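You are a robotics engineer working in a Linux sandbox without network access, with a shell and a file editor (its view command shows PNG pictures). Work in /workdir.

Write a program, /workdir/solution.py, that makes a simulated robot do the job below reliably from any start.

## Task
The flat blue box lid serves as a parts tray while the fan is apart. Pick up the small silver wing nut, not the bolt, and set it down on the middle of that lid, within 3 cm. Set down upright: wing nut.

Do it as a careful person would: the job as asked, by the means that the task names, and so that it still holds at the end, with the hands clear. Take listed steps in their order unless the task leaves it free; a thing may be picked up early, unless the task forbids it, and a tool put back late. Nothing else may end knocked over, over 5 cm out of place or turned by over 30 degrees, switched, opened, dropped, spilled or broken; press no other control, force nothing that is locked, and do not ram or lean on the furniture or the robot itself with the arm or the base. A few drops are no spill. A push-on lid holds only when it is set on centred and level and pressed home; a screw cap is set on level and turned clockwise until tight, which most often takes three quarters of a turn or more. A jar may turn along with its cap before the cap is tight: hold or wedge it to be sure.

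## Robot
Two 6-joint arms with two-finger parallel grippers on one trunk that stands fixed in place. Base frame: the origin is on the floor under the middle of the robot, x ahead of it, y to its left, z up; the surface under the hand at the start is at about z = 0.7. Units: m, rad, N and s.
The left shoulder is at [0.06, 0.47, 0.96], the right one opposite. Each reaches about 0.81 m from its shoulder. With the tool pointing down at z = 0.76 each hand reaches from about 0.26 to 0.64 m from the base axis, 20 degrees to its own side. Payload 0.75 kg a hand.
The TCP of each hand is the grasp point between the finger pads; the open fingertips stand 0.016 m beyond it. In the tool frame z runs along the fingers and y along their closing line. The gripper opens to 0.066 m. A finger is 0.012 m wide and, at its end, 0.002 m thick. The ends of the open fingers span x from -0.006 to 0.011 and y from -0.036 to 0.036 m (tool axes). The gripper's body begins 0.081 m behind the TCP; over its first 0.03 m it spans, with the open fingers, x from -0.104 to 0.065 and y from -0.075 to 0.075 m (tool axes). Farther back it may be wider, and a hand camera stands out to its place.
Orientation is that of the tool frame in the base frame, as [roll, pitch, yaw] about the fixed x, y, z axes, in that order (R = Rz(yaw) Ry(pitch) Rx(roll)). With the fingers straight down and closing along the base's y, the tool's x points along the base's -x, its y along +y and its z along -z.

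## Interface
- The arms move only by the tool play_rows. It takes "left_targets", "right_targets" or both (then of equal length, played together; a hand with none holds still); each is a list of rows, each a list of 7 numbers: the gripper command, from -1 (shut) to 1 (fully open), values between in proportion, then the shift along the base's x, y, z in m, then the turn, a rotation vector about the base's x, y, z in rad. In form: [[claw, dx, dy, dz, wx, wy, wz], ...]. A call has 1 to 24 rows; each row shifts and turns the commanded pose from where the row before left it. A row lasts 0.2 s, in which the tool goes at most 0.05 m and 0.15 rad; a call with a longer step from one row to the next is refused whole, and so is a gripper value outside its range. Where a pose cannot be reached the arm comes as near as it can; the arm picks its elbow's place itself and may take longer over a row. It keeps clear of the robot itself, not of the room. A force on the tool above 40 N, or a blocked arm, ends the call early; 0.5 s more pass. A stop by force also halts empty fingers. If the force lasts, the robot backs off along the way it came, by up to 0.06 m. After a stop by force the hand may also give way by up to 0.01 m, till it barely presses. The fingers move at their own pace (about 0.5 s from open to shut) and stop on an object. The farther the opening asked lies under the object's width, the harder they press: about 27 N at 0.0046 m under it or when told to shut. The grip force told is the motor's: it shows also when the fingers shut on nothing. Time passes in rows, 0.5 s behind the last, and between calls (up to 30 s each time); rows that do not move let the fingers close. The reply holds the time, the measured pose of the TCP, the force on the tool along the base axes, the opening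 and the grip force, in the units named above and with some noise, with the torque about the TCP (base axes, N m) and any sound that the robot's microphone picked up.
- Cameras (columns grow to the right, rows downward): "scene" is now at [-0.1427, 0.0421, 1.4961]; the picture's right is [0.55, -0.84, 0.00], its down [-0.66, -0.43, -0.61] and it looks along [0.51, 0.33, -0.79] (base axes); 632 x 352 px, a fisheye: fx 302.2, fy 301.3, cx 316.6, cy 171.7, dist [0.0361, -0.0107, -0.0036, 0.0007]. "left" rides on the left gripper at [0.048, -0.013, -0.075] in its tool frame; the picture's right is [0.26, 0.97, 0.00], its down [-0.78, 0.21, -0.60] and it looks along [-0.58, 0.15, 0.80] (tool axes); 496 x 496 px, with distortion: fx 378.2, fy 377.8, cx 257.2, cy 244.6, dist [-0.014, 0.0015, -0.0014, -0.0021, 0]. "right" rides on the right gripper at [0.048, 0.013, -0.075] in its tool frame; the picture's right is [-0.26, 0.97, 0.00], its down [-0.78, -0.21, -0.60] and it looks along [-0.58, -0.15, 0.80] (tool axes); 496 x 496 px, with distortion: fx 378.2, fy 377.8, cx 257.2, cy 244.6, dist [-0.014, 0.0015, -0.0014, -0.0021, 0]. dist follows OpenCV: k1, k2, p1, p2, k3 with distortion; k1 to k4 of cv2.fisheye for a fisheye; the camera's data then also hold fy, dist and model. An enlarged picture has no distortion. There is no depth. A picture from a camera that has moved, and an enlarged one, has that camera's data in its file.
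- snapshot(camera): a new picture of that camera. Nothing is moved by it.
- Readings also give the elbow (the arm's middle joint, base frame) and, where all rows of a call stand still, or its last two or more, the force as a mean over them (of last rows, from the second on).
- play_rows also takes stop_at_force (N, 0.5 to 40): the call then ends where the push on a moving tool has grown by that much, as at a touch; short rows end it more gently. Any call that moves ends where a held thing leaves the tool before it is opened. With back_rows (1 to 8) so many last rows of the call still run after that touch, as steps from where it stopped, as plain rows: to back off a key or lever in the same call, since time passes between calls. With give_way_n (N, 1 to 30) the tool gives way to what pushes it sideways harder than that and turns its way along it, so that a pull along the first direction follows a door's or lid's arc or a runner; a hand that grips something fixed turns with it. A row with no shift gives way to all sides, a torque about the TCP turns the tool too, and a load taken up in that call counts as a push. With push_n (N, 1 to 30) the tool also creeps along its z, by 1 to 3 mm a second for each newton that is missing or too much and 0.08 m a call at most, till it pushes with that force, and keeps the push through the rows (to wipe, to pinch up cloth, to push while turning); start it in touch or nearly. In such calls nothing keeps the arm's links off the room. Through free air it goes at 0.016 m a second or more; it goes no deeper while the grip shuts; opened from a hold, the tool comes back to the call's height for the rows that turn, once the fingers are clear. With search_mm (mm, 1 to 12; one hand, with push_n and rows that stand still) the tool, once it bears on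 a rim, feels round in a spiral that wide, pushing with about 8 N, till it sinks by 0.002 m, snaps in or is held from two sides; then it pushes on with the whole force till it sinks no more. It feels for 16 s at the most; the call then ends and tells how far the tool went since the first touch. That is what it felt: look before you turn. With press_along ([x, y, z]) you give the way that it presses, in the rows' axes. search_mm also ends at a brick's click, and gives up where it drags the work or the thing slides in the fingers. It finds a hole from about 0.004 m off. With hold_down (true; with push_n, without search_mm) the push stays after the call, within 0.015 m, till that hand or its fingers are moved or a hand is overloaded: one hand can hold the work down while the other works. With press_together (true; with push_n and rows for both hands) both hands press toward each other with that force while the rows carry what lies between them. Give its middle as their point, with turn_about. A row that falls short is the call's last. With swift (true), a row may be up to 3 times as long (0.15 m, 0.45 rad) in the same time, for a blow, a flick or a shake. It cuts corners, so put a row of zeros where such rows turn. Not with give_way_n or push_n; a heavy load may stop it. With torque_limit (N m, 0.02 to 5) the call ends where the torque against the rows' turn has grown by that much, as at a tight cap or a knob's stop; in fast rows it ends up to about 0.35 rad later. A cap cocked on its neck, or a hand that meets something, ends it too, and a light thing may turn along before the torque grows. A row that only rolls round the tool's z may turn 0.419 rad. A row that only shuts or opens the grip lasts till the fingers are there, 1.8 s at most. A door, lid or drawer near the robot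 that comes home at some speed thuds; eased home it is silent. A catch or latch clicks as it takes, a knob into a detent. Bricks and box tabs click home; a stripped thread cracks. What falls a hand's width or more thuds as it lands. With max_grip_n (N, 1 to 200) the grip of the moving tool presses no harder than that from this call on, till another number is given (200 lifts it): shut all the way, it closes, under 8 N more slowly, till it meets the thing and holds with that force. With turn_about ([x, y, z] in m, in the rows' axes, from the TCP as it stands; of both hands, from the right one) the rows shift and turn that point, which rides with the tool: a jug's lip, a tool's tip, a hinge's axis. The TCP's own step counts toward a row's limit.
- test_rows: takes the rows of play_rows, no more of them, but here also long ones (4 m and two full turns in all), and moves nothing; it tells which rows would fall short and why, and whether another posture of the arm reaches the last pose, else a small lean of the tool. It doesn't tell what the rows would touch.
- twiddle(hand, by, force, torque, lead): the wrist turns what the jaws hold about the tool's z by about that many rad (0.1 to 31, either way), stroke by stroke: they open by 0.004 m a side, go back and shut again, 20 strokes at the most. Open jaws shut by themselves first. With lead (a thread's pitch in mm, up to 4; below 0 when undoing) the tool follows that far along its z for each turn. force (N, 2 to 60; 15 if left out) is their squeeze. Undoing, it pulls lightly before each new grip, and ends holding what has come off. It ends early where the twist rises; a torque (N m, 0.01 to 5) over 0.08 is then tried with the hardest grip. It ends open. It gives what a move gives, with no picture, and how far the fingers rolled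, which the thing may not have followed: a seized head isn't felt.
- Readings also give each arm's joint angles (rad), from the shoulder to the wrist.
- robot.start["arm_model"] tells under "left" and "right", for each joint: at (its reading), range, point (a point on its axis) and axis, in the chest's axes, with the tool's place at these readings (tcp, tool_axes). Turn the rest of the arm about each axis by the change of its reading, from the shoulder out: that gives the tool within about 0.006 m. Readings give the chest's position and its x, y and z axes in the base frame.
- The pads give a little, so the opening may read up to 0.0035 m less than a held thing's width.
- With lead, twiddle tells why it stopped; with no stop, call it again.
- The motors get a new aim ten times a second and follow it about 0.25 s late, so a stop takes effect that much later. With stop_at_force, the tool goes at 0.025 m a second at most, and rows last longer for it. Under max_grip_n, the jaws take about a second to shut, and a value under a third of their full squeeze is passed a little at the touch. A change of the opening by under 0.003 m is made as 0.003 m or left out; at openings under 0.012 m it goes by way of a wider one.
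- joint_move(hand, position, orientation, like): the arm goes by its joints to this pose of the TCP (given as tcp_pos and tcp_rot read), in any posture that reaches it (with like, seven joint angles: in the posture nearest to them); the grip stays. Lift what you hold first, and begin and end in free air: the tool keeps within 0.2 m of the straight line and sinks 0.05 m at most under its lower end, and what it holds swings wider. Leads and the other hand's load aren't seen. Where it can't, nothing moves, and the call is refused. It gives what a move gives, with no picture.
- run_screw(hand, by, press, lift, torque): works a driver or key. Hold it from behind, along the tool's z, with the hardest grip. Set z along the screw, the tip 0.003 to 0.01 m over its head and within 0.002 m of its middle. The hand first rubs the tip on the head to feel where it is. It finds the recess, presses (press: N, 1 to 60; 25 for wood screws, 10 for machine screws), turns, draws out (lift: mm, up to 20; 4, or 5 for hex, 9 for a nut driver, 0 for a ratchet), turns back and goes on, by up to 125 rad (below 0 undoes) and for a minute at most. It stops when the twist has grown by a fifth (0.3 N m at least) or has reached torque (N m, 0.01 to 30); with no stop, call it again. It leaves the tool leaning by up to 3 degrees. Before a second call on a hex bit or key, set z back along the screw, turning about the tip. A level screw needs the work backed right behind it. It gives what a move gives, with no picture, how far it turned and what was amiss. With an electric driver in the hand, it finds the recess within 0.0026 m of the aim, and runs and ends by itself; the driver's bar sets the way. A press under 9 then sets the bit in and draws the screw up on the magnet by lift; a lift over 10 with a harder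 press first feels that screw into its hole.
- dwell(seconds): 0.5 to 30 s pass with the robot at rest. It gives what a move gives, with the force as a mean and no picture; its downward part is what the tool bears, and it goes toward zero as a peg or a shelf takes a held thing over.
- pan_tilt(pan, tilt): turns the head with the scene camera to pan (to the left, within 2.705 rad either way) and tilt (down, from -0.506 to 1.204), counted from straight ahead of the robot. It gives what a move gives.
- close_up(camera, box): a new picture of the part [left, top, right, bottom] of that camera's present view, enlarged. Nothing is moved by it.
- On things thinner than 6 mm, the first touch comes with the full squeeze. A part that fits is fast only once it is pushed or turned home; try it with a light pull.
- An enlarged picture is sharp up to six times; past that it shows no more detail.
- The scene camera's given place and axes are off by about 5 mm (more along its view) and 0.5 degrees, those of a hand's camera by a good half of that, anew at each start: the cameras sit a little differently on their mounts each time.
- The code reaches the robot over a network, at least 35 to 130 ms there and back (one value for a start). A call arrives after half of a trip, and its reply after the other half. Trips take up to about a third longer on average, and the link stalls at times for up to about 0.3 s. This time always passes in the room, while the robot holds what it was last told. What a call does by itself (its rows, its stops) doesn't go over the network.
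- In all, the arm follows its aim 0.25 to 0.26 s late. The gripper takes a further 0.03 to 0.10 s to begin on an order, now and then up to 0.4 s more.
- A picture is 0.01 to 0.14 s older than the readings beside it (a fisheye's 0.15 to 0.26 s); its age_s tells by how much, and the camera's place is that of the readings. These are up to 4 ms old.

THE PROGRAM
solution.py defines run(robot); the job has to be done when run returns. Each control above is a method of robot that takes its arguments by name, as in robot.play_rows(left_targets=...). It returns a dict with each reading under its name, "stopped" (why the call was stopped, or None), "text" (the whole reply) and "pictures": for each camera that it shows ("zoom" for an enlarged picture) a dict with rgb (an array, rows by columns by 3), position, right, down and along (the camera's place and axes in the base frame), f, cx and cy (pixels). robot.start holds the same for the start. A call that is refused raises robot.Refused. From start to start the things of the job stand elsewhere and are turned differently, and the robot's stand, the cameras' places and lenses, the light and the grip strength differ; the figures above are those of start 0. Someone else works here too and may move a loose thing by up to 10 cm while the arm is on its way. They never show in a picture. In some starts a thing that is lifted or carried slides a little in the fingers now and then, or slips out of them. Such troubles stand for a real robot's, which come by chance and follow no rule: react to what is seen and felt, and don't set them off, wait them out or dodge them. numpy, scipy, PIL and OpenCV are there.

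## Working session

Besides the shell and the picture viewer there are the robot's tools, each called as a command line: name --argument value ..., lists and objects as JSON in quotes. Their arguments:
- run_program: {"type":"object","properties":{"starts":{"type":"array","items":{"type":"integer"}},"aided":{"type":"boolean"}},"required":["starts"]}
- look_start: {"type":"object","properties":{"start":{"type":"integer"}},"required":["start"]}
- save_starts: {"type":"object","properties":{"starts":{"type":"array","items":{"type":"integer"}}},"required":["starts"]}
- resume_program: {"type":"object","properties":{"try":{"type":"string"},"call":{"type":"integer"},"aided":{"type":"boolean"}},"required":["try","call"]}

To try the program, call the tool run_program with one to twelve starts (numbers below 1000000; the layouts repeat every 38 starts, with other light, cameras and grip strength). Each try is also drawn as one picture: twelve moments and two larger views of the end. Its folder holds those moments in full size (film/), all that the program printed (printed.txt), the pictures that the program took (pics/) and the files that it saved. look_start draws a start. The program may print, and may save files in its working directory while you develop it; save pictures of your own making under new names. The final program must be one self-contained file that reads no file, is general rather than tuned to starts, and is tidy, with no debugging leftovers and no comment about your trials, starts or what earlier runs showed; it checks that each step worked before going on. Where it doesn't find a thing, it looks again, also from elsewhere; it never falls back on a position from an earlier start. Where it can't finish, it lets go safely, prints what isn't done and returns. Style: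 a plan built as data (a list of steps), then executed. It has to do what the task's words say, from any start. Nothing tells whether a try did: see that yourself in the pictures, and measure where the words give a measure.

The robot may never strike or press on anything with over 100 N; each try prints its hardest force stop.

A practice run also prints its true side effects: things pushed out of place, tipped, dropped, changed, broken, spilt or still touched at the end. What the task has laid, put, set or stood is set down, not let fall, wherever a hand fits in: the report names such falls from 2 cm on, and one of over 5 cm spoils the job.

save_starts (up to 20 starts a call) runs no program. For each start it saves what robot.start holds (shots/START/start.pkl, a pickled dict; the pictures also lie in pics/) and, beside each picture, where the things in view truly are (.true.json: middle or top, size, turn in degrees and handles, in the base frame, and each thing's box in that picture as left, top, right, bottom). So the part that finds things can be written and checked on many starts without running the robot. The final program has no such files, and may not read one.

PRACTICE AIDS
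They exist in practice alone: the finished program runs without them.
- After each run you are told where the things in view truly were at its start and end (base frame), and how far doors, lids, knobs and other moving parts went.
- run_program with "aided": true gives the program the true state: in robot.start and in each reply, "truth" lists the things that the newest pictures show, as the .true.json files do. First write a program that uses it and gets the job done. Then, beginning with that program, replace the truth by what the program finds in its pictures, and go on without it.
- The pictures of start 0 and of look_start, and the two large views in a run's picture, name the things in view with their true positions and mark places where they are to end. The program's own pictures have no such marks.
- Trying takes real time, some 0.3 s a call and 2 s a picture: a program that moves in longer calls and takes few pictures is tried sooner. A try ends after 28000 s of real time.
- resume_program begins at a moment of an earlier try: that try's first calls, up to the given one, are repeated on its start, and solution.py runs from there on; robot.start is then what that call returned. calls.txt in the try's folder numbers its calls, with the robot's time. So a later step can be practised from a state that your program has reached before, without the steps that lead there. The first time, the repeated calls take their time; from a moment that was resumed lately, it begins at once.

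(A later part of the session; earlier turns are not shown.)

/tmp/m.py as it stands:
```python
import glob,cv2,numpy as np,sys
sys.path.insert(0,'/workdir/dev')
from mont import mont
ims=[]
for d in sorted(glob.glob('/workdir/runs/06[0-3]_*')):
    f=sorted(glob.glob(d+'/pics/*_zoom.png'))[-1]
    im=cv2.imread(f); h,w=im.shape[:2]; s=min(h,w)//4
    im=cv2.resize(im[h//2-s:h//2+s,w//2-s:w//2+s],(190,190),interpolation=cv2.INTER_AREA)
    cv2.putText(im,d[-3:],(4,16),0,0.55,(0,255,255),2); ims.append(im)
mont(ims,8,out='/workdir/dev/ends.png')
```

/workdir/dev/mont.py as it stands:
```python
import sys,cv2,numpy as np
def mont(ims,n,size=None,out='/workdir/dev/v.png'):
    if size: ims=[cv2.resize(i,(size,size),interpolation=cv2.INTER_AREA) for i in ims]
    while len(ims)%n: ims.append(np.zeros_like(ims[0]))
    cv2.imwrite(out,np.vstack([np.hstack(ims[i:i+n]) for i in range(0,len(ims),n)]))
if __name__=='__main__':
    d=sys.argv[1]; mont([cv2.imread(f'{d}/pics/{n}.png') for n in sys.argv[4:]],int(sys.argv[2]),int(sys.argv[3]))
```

View /workdir/dev/v.png

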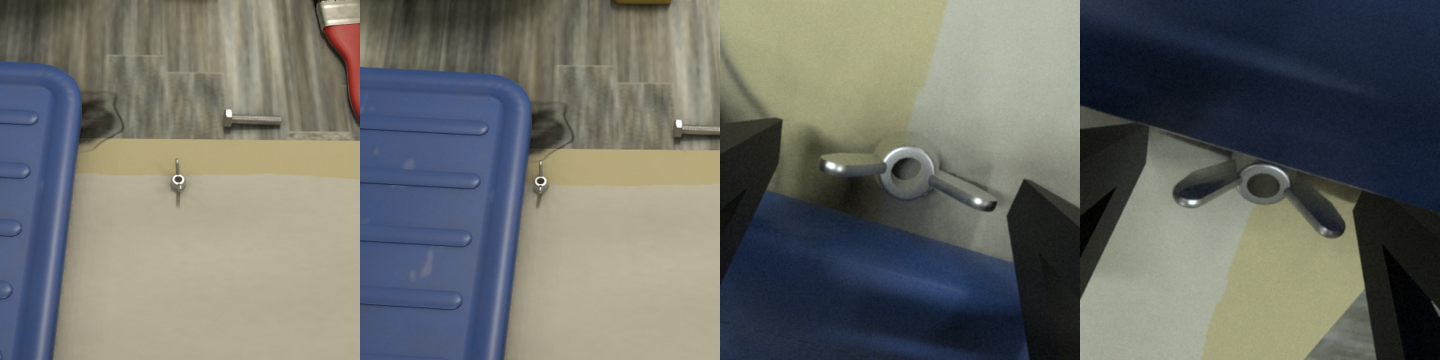

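run_program --starts '[1001,1002,1003,1004,1005,1006,1007,1008,1009,1010,1011,1012]'

```text
start 1001: the program ran to its end; ended at 155 s after 129 calls; force stops 0; side effects: none; picture: runs/064_start1001/film.png
truly, at the start (base frame, m): wing nut middle [0.459, -0.104, 0.71], turned -34.0 degrees; box lid middle [0.441, 0.14, 0.712], turned 8.0 degrees; bolt middle [0.5, -0.12, 0.709], turned -90.0 degrees; paint brush middle [0.61, -0.23, 0.708], turned 5.0 degrees; washing up bowl middle [0.84, 0.19, 0.775], turned -90.0 degrees
truly, at the end (base frame, m): wing nut middle [0.441, 0.14, 0.729], turned -73.0 degrees; box lid middle [0.439, 0.141, 0.712], turned 9.0 degrees; fourth rim clip of the small front guard middle [0.697, -0.423, 0.779], turned to 70.0 degrees (shut 0.0, open 70.0); paint brush middle [0.61, -0.23, 0.708], turned 5.0 degrees; bolt middle [0.5, -0.12, 0.709], turned -90.0 degrees
truly, parts that move: fourth rim clip of the small front guard turns from 0 (shut) to 70 (open) degrees: 70 at the start, 70 to 70 on the way, 70 at the end
Could not hover over the wing nut: the wing nut is not where it was.
Done: the wing nut stands 2 mm from the middle of the lid.

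start 1002: the program ran to its end; ended at 80 s after 68 calls; force stops 0; side effects: none; picture: runs/064_start1002/film.png
truly, at the start (base frame, m): box lid middle [0.34, 0.038, 0.712], turned -162.0 degrees; paint brush middle [0.56, -0.33, 0.708], turned 5.0 degrees; bolt middle [0.45, -0.22, 0.709], turned -90.0 degrees; fourth rim clip of the small front guard middle [0.647, -0.523, 0.779], turned to 70.0 degrees (shut 0.0, open 70.0); sponge middle [0.68, -0.165, 0.716]
truly, at the end (base frame, m): wing nut middle [0.342, 0.038, 0.729], turned 89.0 degrees; box lid middle [0.34, 0.038, 0.712], turned -162.0 degrees; bolt middle [0.45, -0.22, 0.709], turned -90.0 degrees; paint brush middle [0.56, -0.33, 0.708], turned 5.0 degrees; fourth rim clip of the small front guard middle [0.647, -0.523, 0.779], turned to 70.0 degrees (shut 0.0, open 70.0)
truly, parts that move: fourth rim clip of the small front guard turns from 0 (shut) to 70 (open) degrees: 70 at the start, 70 to 70 on the way, 70 at the end
Done: the wing nut stands 1 mm from the middle of the lid.

start 1003: the program ran to its end; ended at 152 s after 131 calls; force stops 0; side effects: none; picture: runs/064_start1003/film.png
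truly, at the start (base frame, m): box lid middle [0.455, 0.125, 0.712], turned -162.0 degrees; bolt middle [0.55, -0.17, 0.709], turned -90.0 degrees; paint brush middle [0.66, -0.28, 0.708], turned 5.0 degrees; fourth rim clip of the small front guard middle [0.747, -0.473, 0.779], turned to 70.0 degrees (shut 0.0, open 70.0); sponge middle [0.78, -0.115, 0.716]
truly, at the end (base frame, m): wing nut middle [0.458, 0.123, 0.729], turned 93.0 degrees; box lid middle [0.459, 0.125, 0.712], turned -162.0 degrees; bolt middle [0.55, -0.17, 0.709], turned -90.0 degrees; paint brush middle [0.66, -0.28, 0.708], turned 5.0 degrees; fourth rim clip of the small front guard middle [0.747, -0.473, 0.779], turned to 70.0 degrees (shut 0.0, open 70.0)
truly, parts that move: fourth rim clip of the small front guard turns from 0 (shut) to 70 (open) degrees: 70 at the start, 70 to 70 on the way, 70 at the end
Done: the wing nut stands 2 mm from the middle of the lid.

start 1004: the program ran to its end; ended at 140 s after 115 calls; force stops 0; side effects: none; picture: runs/064_start1004/film.png
truly, at the start (base frame, m): wing nut middle [0.356, -0.173, 0.71], turned -163.0 degrees; box lid middle [0.407, 0.108, 0.712], turned -140.0 degrees; bolt middle [0.5, -0.22, 0.709], turned -90.0 degrees; paint brush middle [0.61, -0.33, 0.708], turned 5.0 degrees; sponge middle [0.73, -0.165, 0.716]
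truly, at the end (base frame, m): wing nut middle [0.41, 0.111, 0.729], turned -152.0 degrees; box lid middle [0.41, 0.109, 0.712], turned -140.0 degrees; bolt middle [0.5, -0.22, 0.709], turned -90.0 degrees; paint brush middle [0.61, -0.33, 0.708], turned 5.0 degrees; fourth rim clip of the small front guard middle [0.697, -0.523, 0.779], turned to 70.0 degrees (shut 0.0, open 70.0)
truly, parts that move: fourth rim clip of the small front guard turns from 0 (shut) to 70 (open) degrees: 70 at the start, 70 to 70 on the way, 70 at the end
Done: the wing nut stands 3 mm from the middle of the lid.

start 1005: the program ran to its end; ended at 130 s after 113 calls; force stops 0; side effects: none; picture: runs/064_start1005/film.png
truly, at the start (base frame, m): wing nut middle [0.335, -0.168, 0.71], turned -156.0 degrees; box lid middle [0.361, 0.149, 0.712], turned 66.0 degrees; bolt middle [0.45, -0.17, 0.709], turned -90.0 degrees; paint brush middle [0.56, -0.28, 0.708], turned 5.0 degrees; sponge middle [0.68, -0.115, 0.716]; washing up bowl middle [0.79, 0.14, 0.775], turned -90.0 degrees
truly, at the end (base frame, m): wing nut middle [0.364, 0.143, 0.729], turned -150.0 degrees; box lid middle [0.363, 0.146, 0.712], turned 66.0 degrees; paint brush middle [0.56, -0.28, 0.708], turned 5.0 degrees; bolt middle [0.45, -0.17, 0.709], turned -90.0 degrees; fourth rim clip of the small front guard middle [0.647, -0.473, 0.779], turned to 70.0 degrees (shut 0.0, open 70.0)
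truly, parts that move: fourth rim clip of the small front guard turns from 0 (shut) to 70 (open) degrees: 70 at the start, 70 to 70 on the way, 70 at the end
Done: the wing nut stands 4 mm from the middle of the lid.

start 1006: the program ran to its end; ended at 180 s after 178 calls; force stops 0; side effects: none; picture: runs/064_start1006/film.png
truly, at the start (base frame, m): wing nut middle [0.245, -0.06, 0.71], turned 171.0 degrees; box lid middle [0.38, 0.225, 0.712], turned -172.0 degrees; bolt middle [0.45, -0.12, 0.709], turned -90.0 degrees; paint brush middle [0.56, -0.23, 0.708], turned 5.0 degrees; washing up bowl middle [0.79, 0.19, 0.775], turned -90.0 degrees; sponge middle [0.68, -0.065, 0.716]
truly, at the end (base frame, m): wing nut middle [0.385, 0.224, 0.729], turned -150.0 degrees; box lid middle [0.38, 0.225, 0.712], turned -172.0 degrees; fourth rim clip of the small front guard middle [0.647, -0.423, 0.779], turned to 70.0 degrees (shut 0.0, open 70.0); paint brush middle [0.56, -0.23, 0.708], turned 5.0 degrees; bolt middle [0.45, -0.12, 0.709], turned -90.0 degrees; black sling bag middle [0.531, -0.696, 0.722]
truly, parts that move: fourth rim clip of the small front guard turns from 0 (shut) to 70 (open) degrees: 70 at the start, 70 to 70 on the way, 70 at the end; fifth rim clip of the small front guard turns from 0 (shut) to 70 (open) degrees: 70 at the start, 70 to 70 on the way, 70 at the end
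Could not come nearer: the wing nut is not where it was.
Done: the wing nut stands 4 mm from the middle of the lid.

start 1007: the program ran to its end; ended at 78 s after 68 calls; force stops 0; side effects: none; picture: runs/064_start1007/film.png
truly, at the start (base frame, m): wing nut middle [0.403, -0.214, 0.71], turned -76.0 degrees; box lid middle [0.338, 0.045, 0.712], turned -88.0 degrees; bolt middle [0.45, -0.22, 0.709], turned -90.0 degrees; paint brush middle [0.56, -0.33, 0.708], turned 5.0 degrees; fourth rim clip of the small front guard middle [0.647, -0.523, 0.779], turned to 70.0 degrees (shut 0.0, open 70.0); sponge middle [0.68, -0.165, 0.716]; washing up bowl middle [0.79, 0.09, 0.775], turned -90.0 degrees
truly, at the end (base frame, m): wing nut middle [0.341, 0.048, 0.729], turned -90.0 degrees; box lid middle [0.338, 0.045, 0.712], turned -88.0 degrees; bolt middle [0.45, -0.22, 0.709], turned -90.0 degrees; paint brush middle [0.56, -0.33, 0.708], turned 5.0 degrees; fourth rim clip of the small front guard middle [0.647, -0.523, 0.779], turned to 70.0 degrees (shut 0.0, open 70.0)
truly, parts that move: fourth rim clip of the small front guard turns from 0 (shut) to 70 (open) degrees: 70 at the start, 70 to 70 on the way, 70 at the end
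Done: the wing nut stands 4 mm from the middle of the lid.

start 1008: the program ran to its end; ended at 77 s after 70 calls; force stops 0; side effects: none; picture: runs/064_start1008/film.png
truly, at the start (base frame, m): wing nut middle [0.297, -0.132, 0.71], turned 151.0 degrees; box lid middle [0.319, 0.067, 0.712], turned 3.0 degrees; paint brush middle [0.51, -0.28, 0.708], turned 5.0 degrees; bolt middle [0.4, -0.17, 0.709], turned -90.0 degrees; fourth rim clip of the small front guard middle [0.597, -0.473, 0.779], turned to 70.0 degrees (shut 0.0, open 70.0); sponge middle [0.63, -0.115, 0.716]; washing up bowl middle [0.74, 0.14, 0.775], turned -90.0 degrees; third rim clip of the small front guard middle [0.815, -0.393, 0.779], turned to 70.0 degrees (shut 0.0, open 70.0)
truly, at the end (base frame, m): wing nut middle [0.326, 0.063, 0.729], turned -128.0 degrees; box lid middle [0.32, 0.064, 0.712], turned 3.0 degrees; fourth rim clip of the small front guard middle [0.597, -0.473, 0.779], turned to 70.0 degrees (shut 0.0, open 70.0); paint brush middle [0.51, -0.28, 0.708], turned 5.0 degrees; bolt middle [0.4, -0.17, 0.709], turned -90.0 degrees
truly, parts that move: fourth rim clip of the small front guard turns from 0 (shut) to 70 (open) degrees: 70 at the start, 70 to 70 on the way, 70 at the end; third rim clip of the small front guard turns from 0 (shut) to 70 (open) degrees: 70 at the start, 70 to 70 on the way, 70 at the end
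Done: the wing nut stands 6 mm from the middle of the lid.

start 1009: the program ran to its end; ended at 81 s after 69 calls; force stops 0; side effects: none; picture: runs/064_start1009/film.png
truly, at the start (base frame, m): wing nut middle [0.368, -0.06, 0.71], turned 166.0 degrees; box lid middle [0.333, 0.203, 0.712], turned -92.0 degrees; bolt middle [0.45, -0.12, 0.709], turned -90.0 degrees; paint brush middle [0.56, -0.23, 0.708], turned 5.0 degrees; sponge middle [0.68, -0.065, 0.716]
truly, at the end (base frame, m): wing nut middle [0.335, 0.201, 0.729], turned -169.0 degrees; box lid middle [0.333, 0.203, 0.712], turned -92.0 degrees; fourth rim clip of the small front guard middle [0.647, -0.423, 0.779], turned to 70.0 degrees (shut 0.0, open 70.0); paint brush middle [0.56, -0.23, 0.708], turned 5.0 degrees; bolt middle [0.45, -0.12, 0.709], turned -90.0 degrees; black sling bag middle [0.531, -0.696, 0.722]
truly, parts that move: fourth rim clip of the small front guard turns from 0 (shut) to 70 (open) degrees: 70 at the start, 70 to 70 on the way, 70 at the end
Done: the wing nut stands 3 mm from the middle of the lid.

start 1010: the program ran to its end; ended at 156 s after 142 calls; force stops 0; side effects: none; picture: runs/064_start1010/film.png
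truly, at the start (base frame, m): wing nut middle [0.438, -0.151, 0.71], turned -89.0 degrees; box lid middle [0.376, 0.152, 0.712], turned -71.0 degrees; bolt middle [0.5, -0.17, 0.709], turned -90.0 degrees; paint brush middle [0.61, -0.28, 0.708], turned 5.0 degrees; sponge middle [0.73, -0.115, 0.716]; washing up bowl middle [0.84, 0.14, 0.775], turned -90.0 degrees
truly, at the end (base frame, m): wing nut middle [0.368, 0.153, 0.729], turned -97.0 degrees; box lid middle [0.374, 0.154, 0.712], turned -70.0 degrees; bolt middle [0.5, -0.17, 0.709], turned -90.0 degrees; paint brush middle [0.61, -0.28, 0.708], turned 5.0 degrees; fourth rim clip of the small front guard middle [0.697, -0.473, 0.779], turned to 70.0 degrees (shut 0.0, open 70.0)
truly, parts that move: fourth rim clip of the small front guard turns from 0 (shut) to 70 (open) degrees: 70 at the start, 70 to 70 on the way, 70 at the end
Done: the wing nut stands 7 mm from the middle of the lid.

start 1011: the program ran to its end; ended at 111 s after 100 calls; force stops 0; side effects: none; picture: runs/064_start1011/film.png
truly, at the start (base frame, m): wing nut middle [0.362, -0.101, 0.71], turned -89.0 degrees; box lid middle [0.397, 0.131, 0.712], turned -18.0 degrees; bolt middle [0.5, -0.12, 0.709], turned -90.0 degrees; paint brush middle [0.61, -0.23, 0.708], turned 5.0 degrees; fourth rim clip of the small front guard middle [0.697, -0.423, 0.779], turned to 70.0 degrees (shut 0.0, open 70.0)
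truly, at the end (base frame, m): wing nut middle [0.402, 0.128, 0.729], turned -92.0 degrees; box lid middle [0.398, 0.131, 0.712], turned -18.0 degrees; fourth rim clip of the small front guard middle [0.697, -0.423, 0.779], turned to 70.0 degrees (shut 0.0, open 70.0); paint brush middle [0.61, -0.23, 0.708], turned 5.0 degrees; bolt middle [0.5, -0.12, 0.709], turned -90.0 degrees
truly, parts that move: fourth rim clip of the small front guard turns from 0 (shut) to 70 (open) degrees: 70 at the start, 70 to 70 on the way, 70 at the end
Done: the wing nut stands 5 mm from the middle of the lid.

start 1012: the program ran to its end; ended at 177 s after 153 calls; force stops 0; side effects: none; picture: runs/064_start1012/film.png
truly, at the start (base frame, m): box lid middle [0.368, 0.147, 0.712], turned -87.0 degrees; bolt middle [0.45, -0.17, 0.709], turned -90.0 degrees; paint brush middle [0.56, -0.28, 0.708], turned 5.0 degrees; sponge middle [0.68, -0.115, 0.716]; washing up bowl middle [0.79, 0.14, 0.775], turned -90.0 degrees
truly, at the end (base frame, m): wing nut middle [0.367, 0.147, 0.729], turned -50.0 degrees; box lid middle [0.368, 0.148, 0.712], turned -87.0 degrees; paint brush middle [0.56, -0.28, 0.708], turned 5.0 degrees; bolt middle [0.45, -0.17, 0.709], turned -90.0 degrees; fourth rim clip of the small front guard middle [0.647, -0.473, 0.779], turned to 70.0 degrees (shut 0.0, open 70.0)
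truly, parts that move: fourth rim clip of the small front guard turns from 0 (shut) to 70 (open) degrees: 70 at the start, 70 to 70 on the way, 70 at the end
Could not come nearer: the wing nut is not where it was.
Done: the wing nut stands 3 mm from the middle of the lid.
```

run_program --starts '[1013,1014,1015,1016,1017,1018,1019,1020,1021,1022,1023,1024]'

```text
start 1013: the program ran to its end; ended at 139 s after 128 calls; force stops 0; side effects: none; picture: runs/065_start1013/film.png
truly, at the start (base frame, m): wing nut middle [0.268, -0.159, 0.71], turned 99.0 degrees; box lid middle [0.433, 0.089, 0.712], turned 96.0 degrees; bolt middle [0.5, -0.17, 0.709], turned -90.0 degrees; paint brush middle [0.61, -0.28, 0.708], turned 5.0 degrees; sponge middle [0.73, -0.115, 0.716]
truly, at the end (base frame, m): wing nut middle [0.431, 0.089, 0.729], turned 97.0 degrees; box lid middle [0.432, 0.089, 0.712], turned 96.0 degrees; bolt middle [0.5, -0.17, 0.709], turned -90.0 degrees; paint brush middle [0.61, -0.28, 0.708], turned 5.0 degrees; fourth rim clip of the small front guard middle [0.697, -0.473, 0.779], turned to 70.0 degrees (shut 0.0, open 70.0)
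truly, parts that move: fourth rim clip of the small front guard turns from 0 (shut) to 70 (open) degrees: 70 at the start, 70 to 70 on the way, 70 at the end
Done: the wing nut stands 1 mm from the middle of the lid.

start 1014: the program ran to its end; ended at 169 s after 139 calls; force stops 0; side effects: none; picture: runs/065_start1014/film.png
truly, at the start (base frame, m): box lid middle [0.463, 0.052, 0.712], turned -7.0 degrees; bolt middle [0.55, -0.17, 0.709], turned -90.0 degrees; paint brush middle [0.66, -0.28, 0.708], turned 5.0 degrees; fourth rim clip of the small front guard middle [0.747, -0.473, 0.779], turned to 70.0 degrees (shut 0.0, open 70.0); sponge middle [0.78, -0.115, 0.716]
truly, at the end (base frame, m): wing nut middle [0.456, 0.053, 0.729], turned 106.0 degrees; box lid middle [0.458, 0.051, 0.712], turned -6.0 degrees; bolt middle [0.55, -0.17, 0.709], turned -90.0 degrees; paint brush middle [0.66, -0.28, 0.708], turned 5.0 degrees; fourth rim clip of the small front guard middle [0.747, -0.473, 0.779], turned to 70.0 degrees (shut 0.0, open 70.0)
truly, parts that move: fourth rim clip of the small front guard turns from 0 (shut) to 70 (open) degrees: 70 at the start, 70 to 70 on the way, 70 at the end
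Could not hover over the wing nut: the wing nut is not where it was.
Done: the wing nut stands 1 mm from the middle of the lid.

start 1015: the program ran to its end; ended at 170 s after 135 calls; force stops 0; side effects: none; picture: runs/065_start1015/film.png
truly, at the start (base frame, m): wing nut middle [0.425, -0.044, 0.71], turned 5.0 degrees; box lid middle [0.366, 0.205, 0.712], turned -3.0 degrees; bolt middle [0.5, -0.12, 0.709], turned -90.0 degrees; paint brush middle [0.61, -0.23, 0.708], turned 5.0 degrees; washing up bowl middle [0.84, 0.19, 0.775], turned -90.0 degrees
truly, at the end (base frame, m): wing nut middle [0.375, 0.208, 0.729], turned 14.0 degrees; box lid middle [0.366, 0.205, 0.712], turned -3.0 degrees; fourth rim clip of the small front guard middle [0.697, -0.423, 0.779], turned to 70.0 degrees (shut 0.0, open 70.0); paint brush middle [0.61, -0.23, 0.708], turned 5.0 degrees
truly, parts that move: fourth rim clip of the small front guard turns from 0 (shut) to 70 (open) degrees: 70 at the start, 70 to 70 on the way, 70 at the end
Done: the wing nut stands 6 mm from the middle of the lid.

start 1016: the program ran to its end; ended at 158 s after 146 calls; force stops 0; side effects: none; picture: runs/065_start1016/film.png
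truly, at the start (base frame, m): box lid middle [0.324, 0.235, 0.712], turned -176.0 degrees; bolt middle [0.45, -0.12, 0.709], turned -90.0 degrees; paint brush middle [0.56, -0.23, 0.708], turned 5.0 degrees; sponge middle [0.68, -0.065, 0.716]; washing up bowl middle [0.79, 0.19, 0.775], turned -90.0 degrees
truly, at the end (base frame, m): wing nut middle [0.327, 0.229, 0.729], turned 13.0 degrees; box lid middle [0.324, 0.233, 0.712], turned -176.0 degrees; fourth rim clip of the small front guard middle [0.647, -0.423, 0.779], turned to 70.0 degrees (shut 0.0, open 70.0); paint brush middle [0.56, -0.23, 0.708], turned 5.0 degrees; bolt middle [0.45, -0.12, 0.709], turned -90.0 degrees
truly, parts that move: fourth rim clip of the small front guard turns from 0 (shut) to 70 (open) degrees: 70 at the start, 70 to 70 on the way, 70 at the end
Done: the wing nut stands 6 mm from the middle of the lid.

start 1017: the program ran to its end; ended at 98 s after 76 calls; force stops 0; side effects: none; picture: runs/065_start1017/film.png
truly, at the start (base frame, m): box lid middle [0.333, 0.088, 0.712], turned -116.0 degrees; bolt middle [0.4, -0.22, 0.709], turned -90.0 degrees; paint brush middle [0.51, -0.33, 0.708], turned 5.0 degrees; sponge middle [0.63, -0.165, 0.716]; washing up bowl middle [0.74, 0.09, 0.775], turned -90.0 degrees
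truly, at the end (base frame, m): wing nut middle [0.334, 0.087, 0.729], turned -140.0 degrees; box lid middle [0.335, 0.084, 0.712], turned -116.0 degrees; paint brush middle [0.51, -0.33, 0.708], turned 5.0 degrees; bolt middle [0.4, -0.22, 0.709], turned -90.0 degrees; sponge middle [0.63, -0.165, 0.716]
truly, parts that move: fourth rim clip of the small front guard turns from 0 (shut) to 70 (open) degrees: 70 at the start, 70 to 70 on the way, 70 at the end
Done: the wing nut stands 4 mm from the middle of the lid.

start 1018: the program ran to its end; ended at 146 s after 133 calls; force stops 0; side effects: none; picture: runs/065_start1018/film.png
truly, at the start (base frame, m): box lid middle [0.454, 0.122, 0.712], turned -87.0 degrees; bolt middle [0.45, -0.17, 0.709], turned -90.0 degrees; paint brush middle [0.56, -0.28, 0.708], turned 5.0 degrees; sponge middle [0.68, -0.115, 0.716]
truly, at the end (base frame, m): wing nut middle [0.455, 0.118, 0.729], turned -91.0 degrees; box lid middle [0.454, 0.12, 0.712], turned -87.0 degrees; paint brush middle [0.56, -0.28, 0.708], turned 5.0 degrees; bolt middle [0.45, -0.17, 0.709], turned -90.0 degrees; fourth rim clip of the small front guard middle [0.647, -0.473, 0.779], turned to 70.0 degrees (shut 0.0, open 70.0)
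truly, parts that move: fourth rim clip of the small front guard turns from 0 (shut) to 70 (open) degrees: 70 at the start, 70 to 70 on the way, 70 at the end
Done: the wing nut stands 5 mm from the middle of the lid.

start 1019: the program ran to its end; ended at 151 s after 123 calls; force stops 0; side effects: none; picture: runs/065_start1019/film.png
truly, at the start (base frame, m): box lid middle [0.346, 0.118, 0.712], turned 127.0 degrees; bolt middle [0.45, -0.17, 0.709], turned -90.0 degrees; paint brush middle [0.56, -0.28, 0.708], turned 5.0 degrees; sponge middle [0.68, -0.115, 0.716]; washing up bowl middle [0.79, 0.14, 0.775], turned -90.0 degrees
truly, at the end (base frame, m): wing nut middle [0.351, 0.112, 0.729], turned -150.0 degrees; box lid middle [0.348, 0.114, 0.712], turned 128.0 degrees; paint brush middle [0.56, -0.28, 0.708], turned 5.0 degrees; bolt middle [0.45, -0.17, 0.709], turned -90.0 degrees; fourth rim clip of the small front guard middle [0.647, -0.473, 0.779], turned to 70.0 degrees (shut 0.0, open 70.0)
truly, parts that move: fourth rim clip of the small front guard turns from 0 (shut) to 70 (open) degrees: 70 at the start, 70 to 70 on the way, 70 at the end
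Done: the wing nut stands 3 mm from the middle of the lid.

start 1020: the program ran to its end; ended at 134 s after 116 calls; force stops 0; side effects: none; picture: runs/065_start1020/film.png
truly, at the start (base frame, m): box lid middle [0.364, 0.134, 0.712], turned -10.0 degrees; bolt middle [0.45, -0.17, 0.709], turned -90.0 degrees; paint brush middle [0.56, -0.28, 0.708], turned 5.0 degrees; sponge middle [0.68, -0.115, 0.716]; washing up bowl middle [0.79, 0.14, 0.775], turned -90.0 degrees
truly, at the end (base frame, m): wing nut middle [0.374, 0.132, 0.729], turned 78.0 degrees; box lid middle [0.369, 0.132, 0.712], turned -10.0 degrees; paint brush middle [0.56, -0.28, 0.708], turned 5.0 degrees; bolt middle [0.45, -0.17, 0.709], turned -90.0 degrees; fourth rim clip of the small front guard middle [0.647, -0.473, 0.779], turned to 70.0 degrees (shut 0.0, open 70.0)
truly, parts that move: fourth rim clip of the small front guard turns from 0 (shut) to 70 (open) degrees: 70 at the start, 70 to 70 on the way, 70 at the end
Done: the wing nut stands 3 mm from the middle of the lid.

start 1021: the program ran to its end; ended at 293 s after 220 calls; force stops 0; side effects: none; picture: runs/065_start1021/film.png
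truly, at the start (base frame, m): box lid middle [0.54, 0.002, 0.712], turned -127.0 degrees; bolt middle [0.339, -0.226, 0.709], turned -135.0 degrees; paint brush middle [0.339, -0.382, 0.708], turned -40.0 degrees; sponge middle [0.541, -0.35, 0.716]
truly, at the end (base frame, m): wing nut middle [0.534, 0.001, 0.729], turned -45.0 degrees; box lid middle [0.537, 0.004, 0.712], turned -128.0 degrees; paint brush middle [0.339, -0.382, 0.708], turned -40.0 degrees; bolt middle [0.339, -0.226, 0.709], turned -135.0 degrees; sponge middle [0.541, -0.35, 0.716]
Could not put the fingers round the wing nut: the right arm does not reach.
Done: the wing nut stands 4 mm from the middle of the lid.

start 1022: the program ran to its end; ended at 157 s after 128 calls; force stops 0; side effects: none; picture: runs/065_start1022/film.png
truly, at the start (base frame, m): box lid middle [0.371, 0.152, 0.712], turned 4.0 degrees; bolt middle [0.45, -0.22, 0.709], turned -90.0 degrees; paint brush middle [0.56, -0.33, 0.708], turned 5.0 degrees; sponge middle [0.68, -0.165, 0.716]; washing up bowl middle [0.79, 0.09, 0.775], turned -90.0 degrees
truly, at the end (base frame, m): wing nut middle [0.369, 0.154, 0.729], turned 89.0 degrees; box lid middle [0.371, 0.152, 0.712], turned 4.0 degrees; bolt middle [0.45, -0.22, 0.709], turned -90.0 degrees; paint brush middle [0.56, -0.33, 0.708], turned 5.0 degrees
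truly, parts that move: fourth rim clip of the small front guard turns from 0 (shut) to 70 (open) degrees: 70 at the start, 70 to 70 on the way, 70 at the end
Could not come nearer: the wing nut is not where it was.
Done: the wing nut stands 2 mm from the middle of the lid.

start 1023: the program ran to its end; ended at 98 s after 78 calls; force stops 0; side effects: none; picture: runs/065_start1023/film.png
truly, at the start (base frame, m): box lid middle [0.44, 0.157, 0.712], turned -77.0 degrees; bolt middle [0.55, -0.17, 0.709], turned -90.0 degrees; paint brush middle [0.66, -0.28, 0.708], turned 5.0 degrees; sponge middle [0.78, -0.115, 0.716]
truly, at the end (base frame, m): wing nut middle [0.445, 0.157, 0.729], turned 91.0 degrees; box lid middle [0.44, 0.157, 0.712], turned -77.0 degrees; paint brush middle [0.66, -0.28, 0.708], turned 5.0 degrees; fourth rim clip of the small front guard middle [0.747, -0.473, 0.779], turned to 70.0 degrees (shut 0.0, open 70.0)
truly, parts that move: fourth rim clip of the small front guard turns from 0 (shut) to 70 (open) degrees: 70 at the start, 70 to 70 on the way, 70 at the end
Done: the wing nut stands 7 mm from the middle of the lid.

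start 1024: the program ran to its end; ended at 72 s after 66 calls; force stops 0; side effects: none; picture: runs/065_start1024/film.png
truly, at the start (base frame, m): wing nut middle [0.305, -0.024, 0.71], turned -13.0 degrees; box lid middle [0.368, 0.183, 0.712], turned 2.0 degrees; bolt middle [0.45, -0.17, 0.709], turned -90.0 degrees; paint brush middle [0.56, -0.28, 0.708], turned 5.0 degrees; sponge middle [0.68, -0.115, 0.716]
truly, at the end (base frame, m): wing nut middle [0.369, 0.179, 0.729], turned 4.0 degrees; box lid middle [0.368, 0.183, 0.712], turned 2.0 degrees; paint brush middle [0.56, -0.28, 0.708], turned 5.0 degrees; bolt middle [0.45, -0.17, 0.709], turned -90.0 degrees; fourth rim clip of the small front guard middle [0.647, -0.473, 0.779], turned to 70.0 degrees (shut 0.0, open 70.0)
truly, parts that move: fourth rim clip of the small front guard turns from 0 (shut) to 70 (open) degrees: 70 at the start, 70 to 70 on the way, 70 at the end
Done: the wing nut stands 6 mm from the middle of the lid.
```

```bash
cd /workdir/dev; sed -i "s/06\[0-3\]_/06[4-5]_/; s/d\[-3:\]/d[-4:]/" /tmp/m.py; python3 /tmp/m.py; cd ..; echo "tries with each message:"; for p in "not where it was" "left the tool" "rests on something" "does not reach" "^Done" "^Not done"; do echo "$p: $(grep -l "$p" runs/06[0-5]_*/printed.txt | wc -l)"; done; cat runs/06[0-5]_*/printed.txt | sed 's/[0-9]\+ mm/N mm/' | sort | uniq -c; for d in runs/06[0-5]_*; do cmp -s $d/solution.py solution.py || echo differs $d; done; tail -5 solution.py
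```

```text
tries with each message:
not where it was: 20
left the tool: 1
rests on something: 1
does not reach: 1
^Done: 62
^Not done: 0
     12 Could not come nearer: the wing nut is not where it was.
      8 Could not hover over the wing nut: the wing nut is not where it was.
      1 Could not put the fingers round the wing nut: a finger rests on something.
      1 Could not put the fingers round the wing nut: the right arm does not reach.
      1 Could not set it down: the right arm was stopped: stopped in row 2 (right hand): the held thing left the tool; the commanded pose is now the measured one.
     62 Done: the wing nut stands N mm from the middle of the lid.
        if rounds_left and not execute(job, PLANS[job.nut.posture]):
            for step in RETREAT:
                attempt(job, step)
    attempt(job, SURVEY[-1])
    print("Not done: the wing nut was not seen to stand on the middle of the lid.")
```

View /workdir/dev/ends.png

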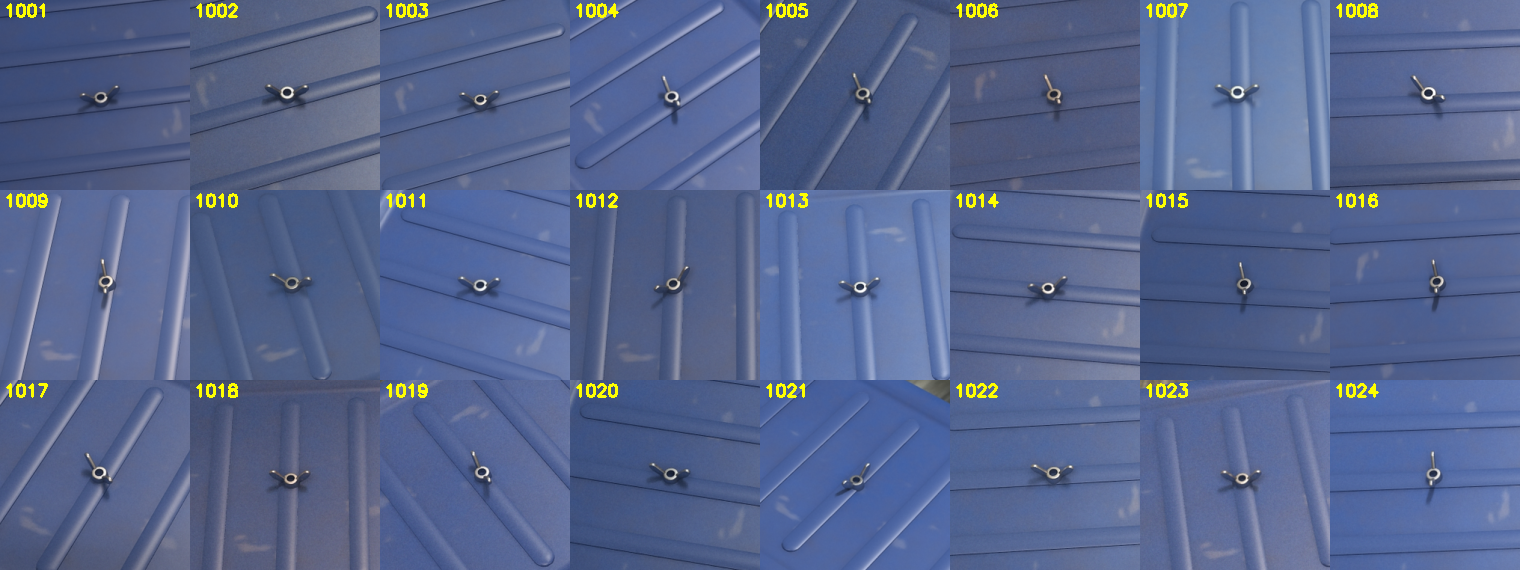

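View /workdir/runs/065_start1015/film.png

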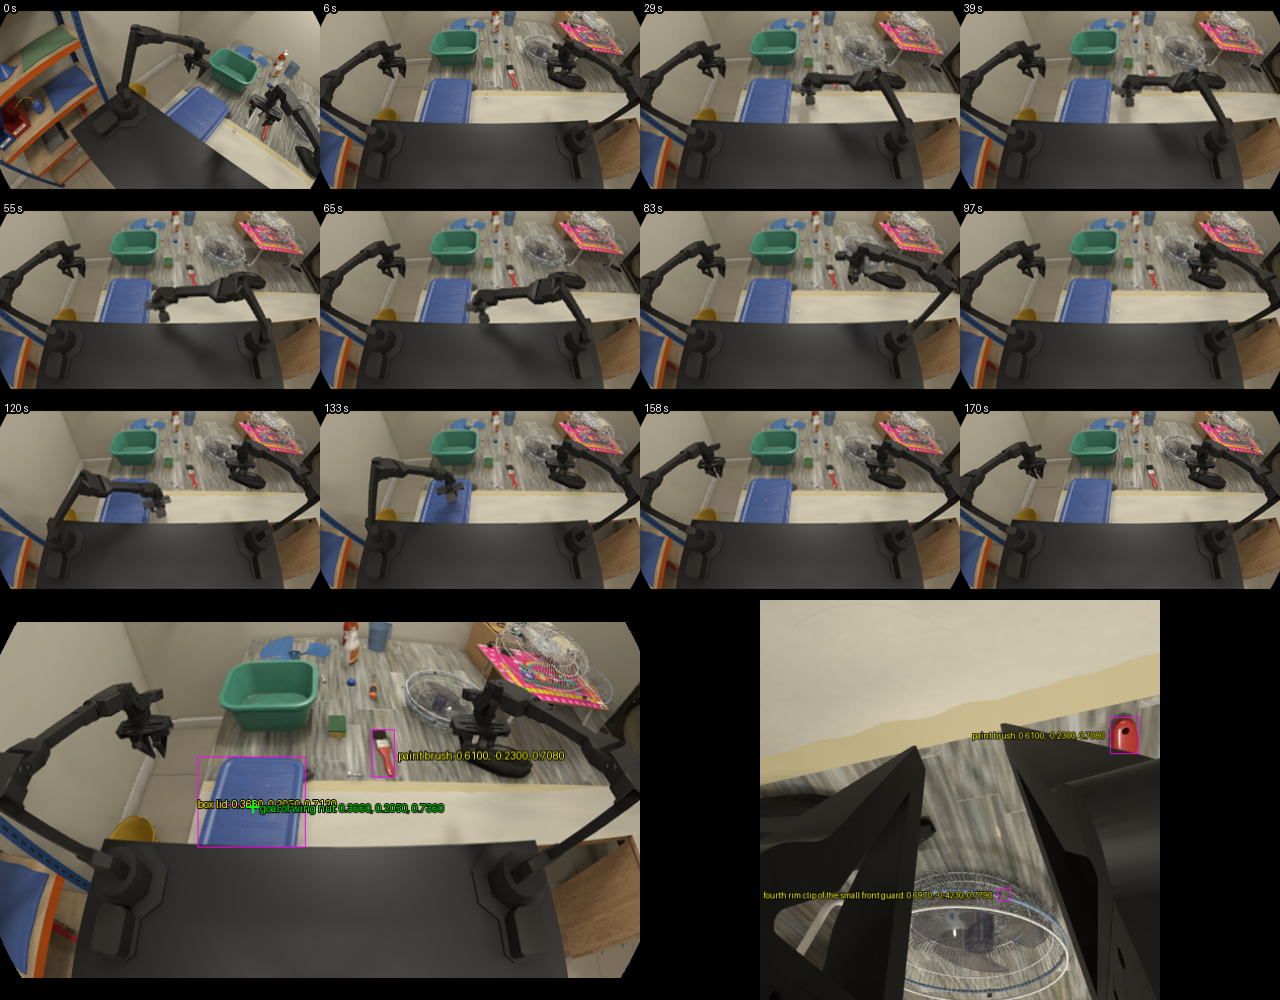

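View /workdir/runs/065_start1021/film.png

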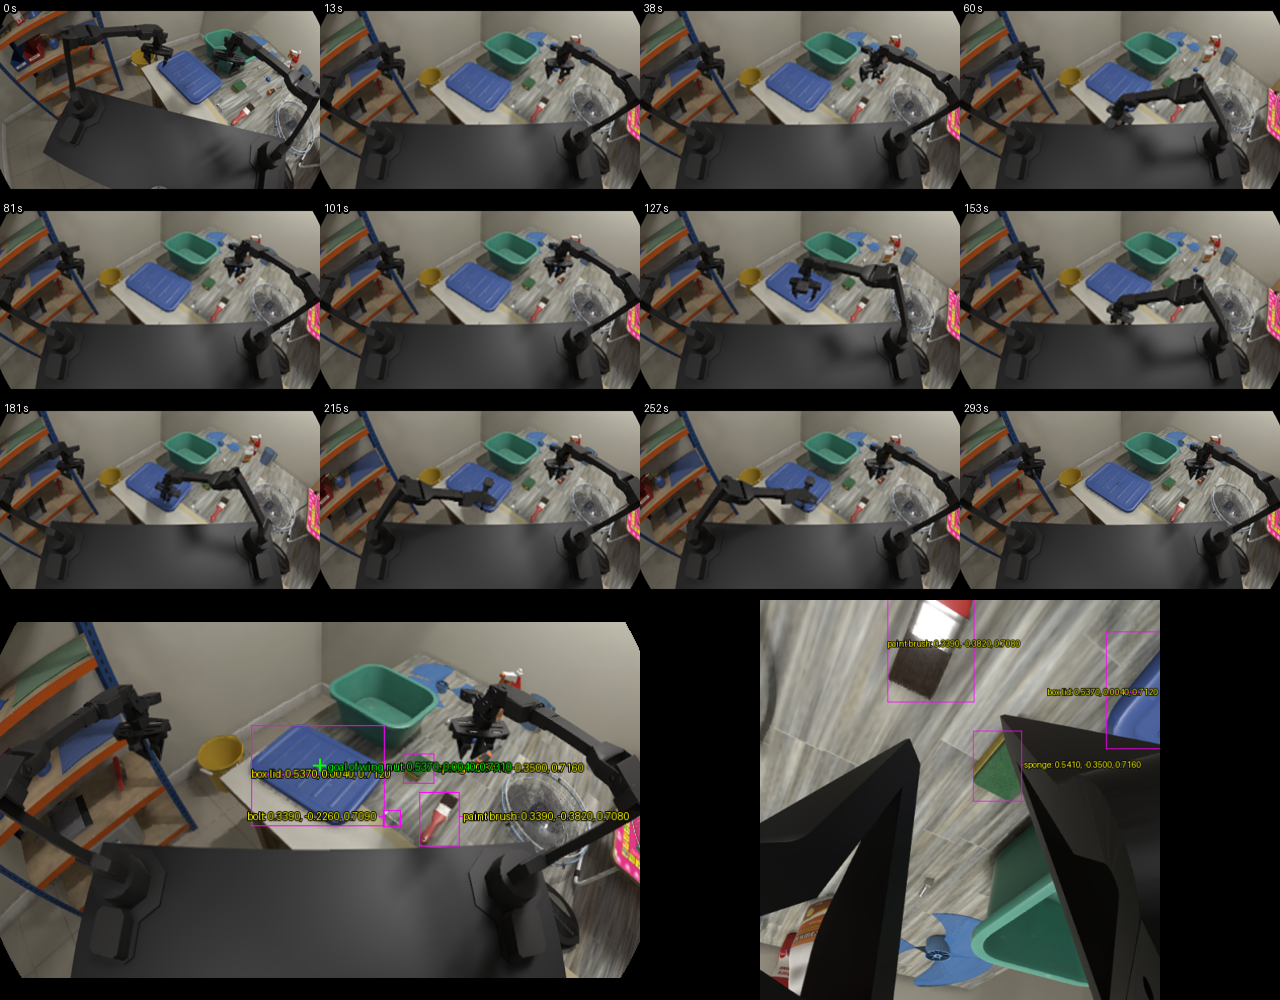

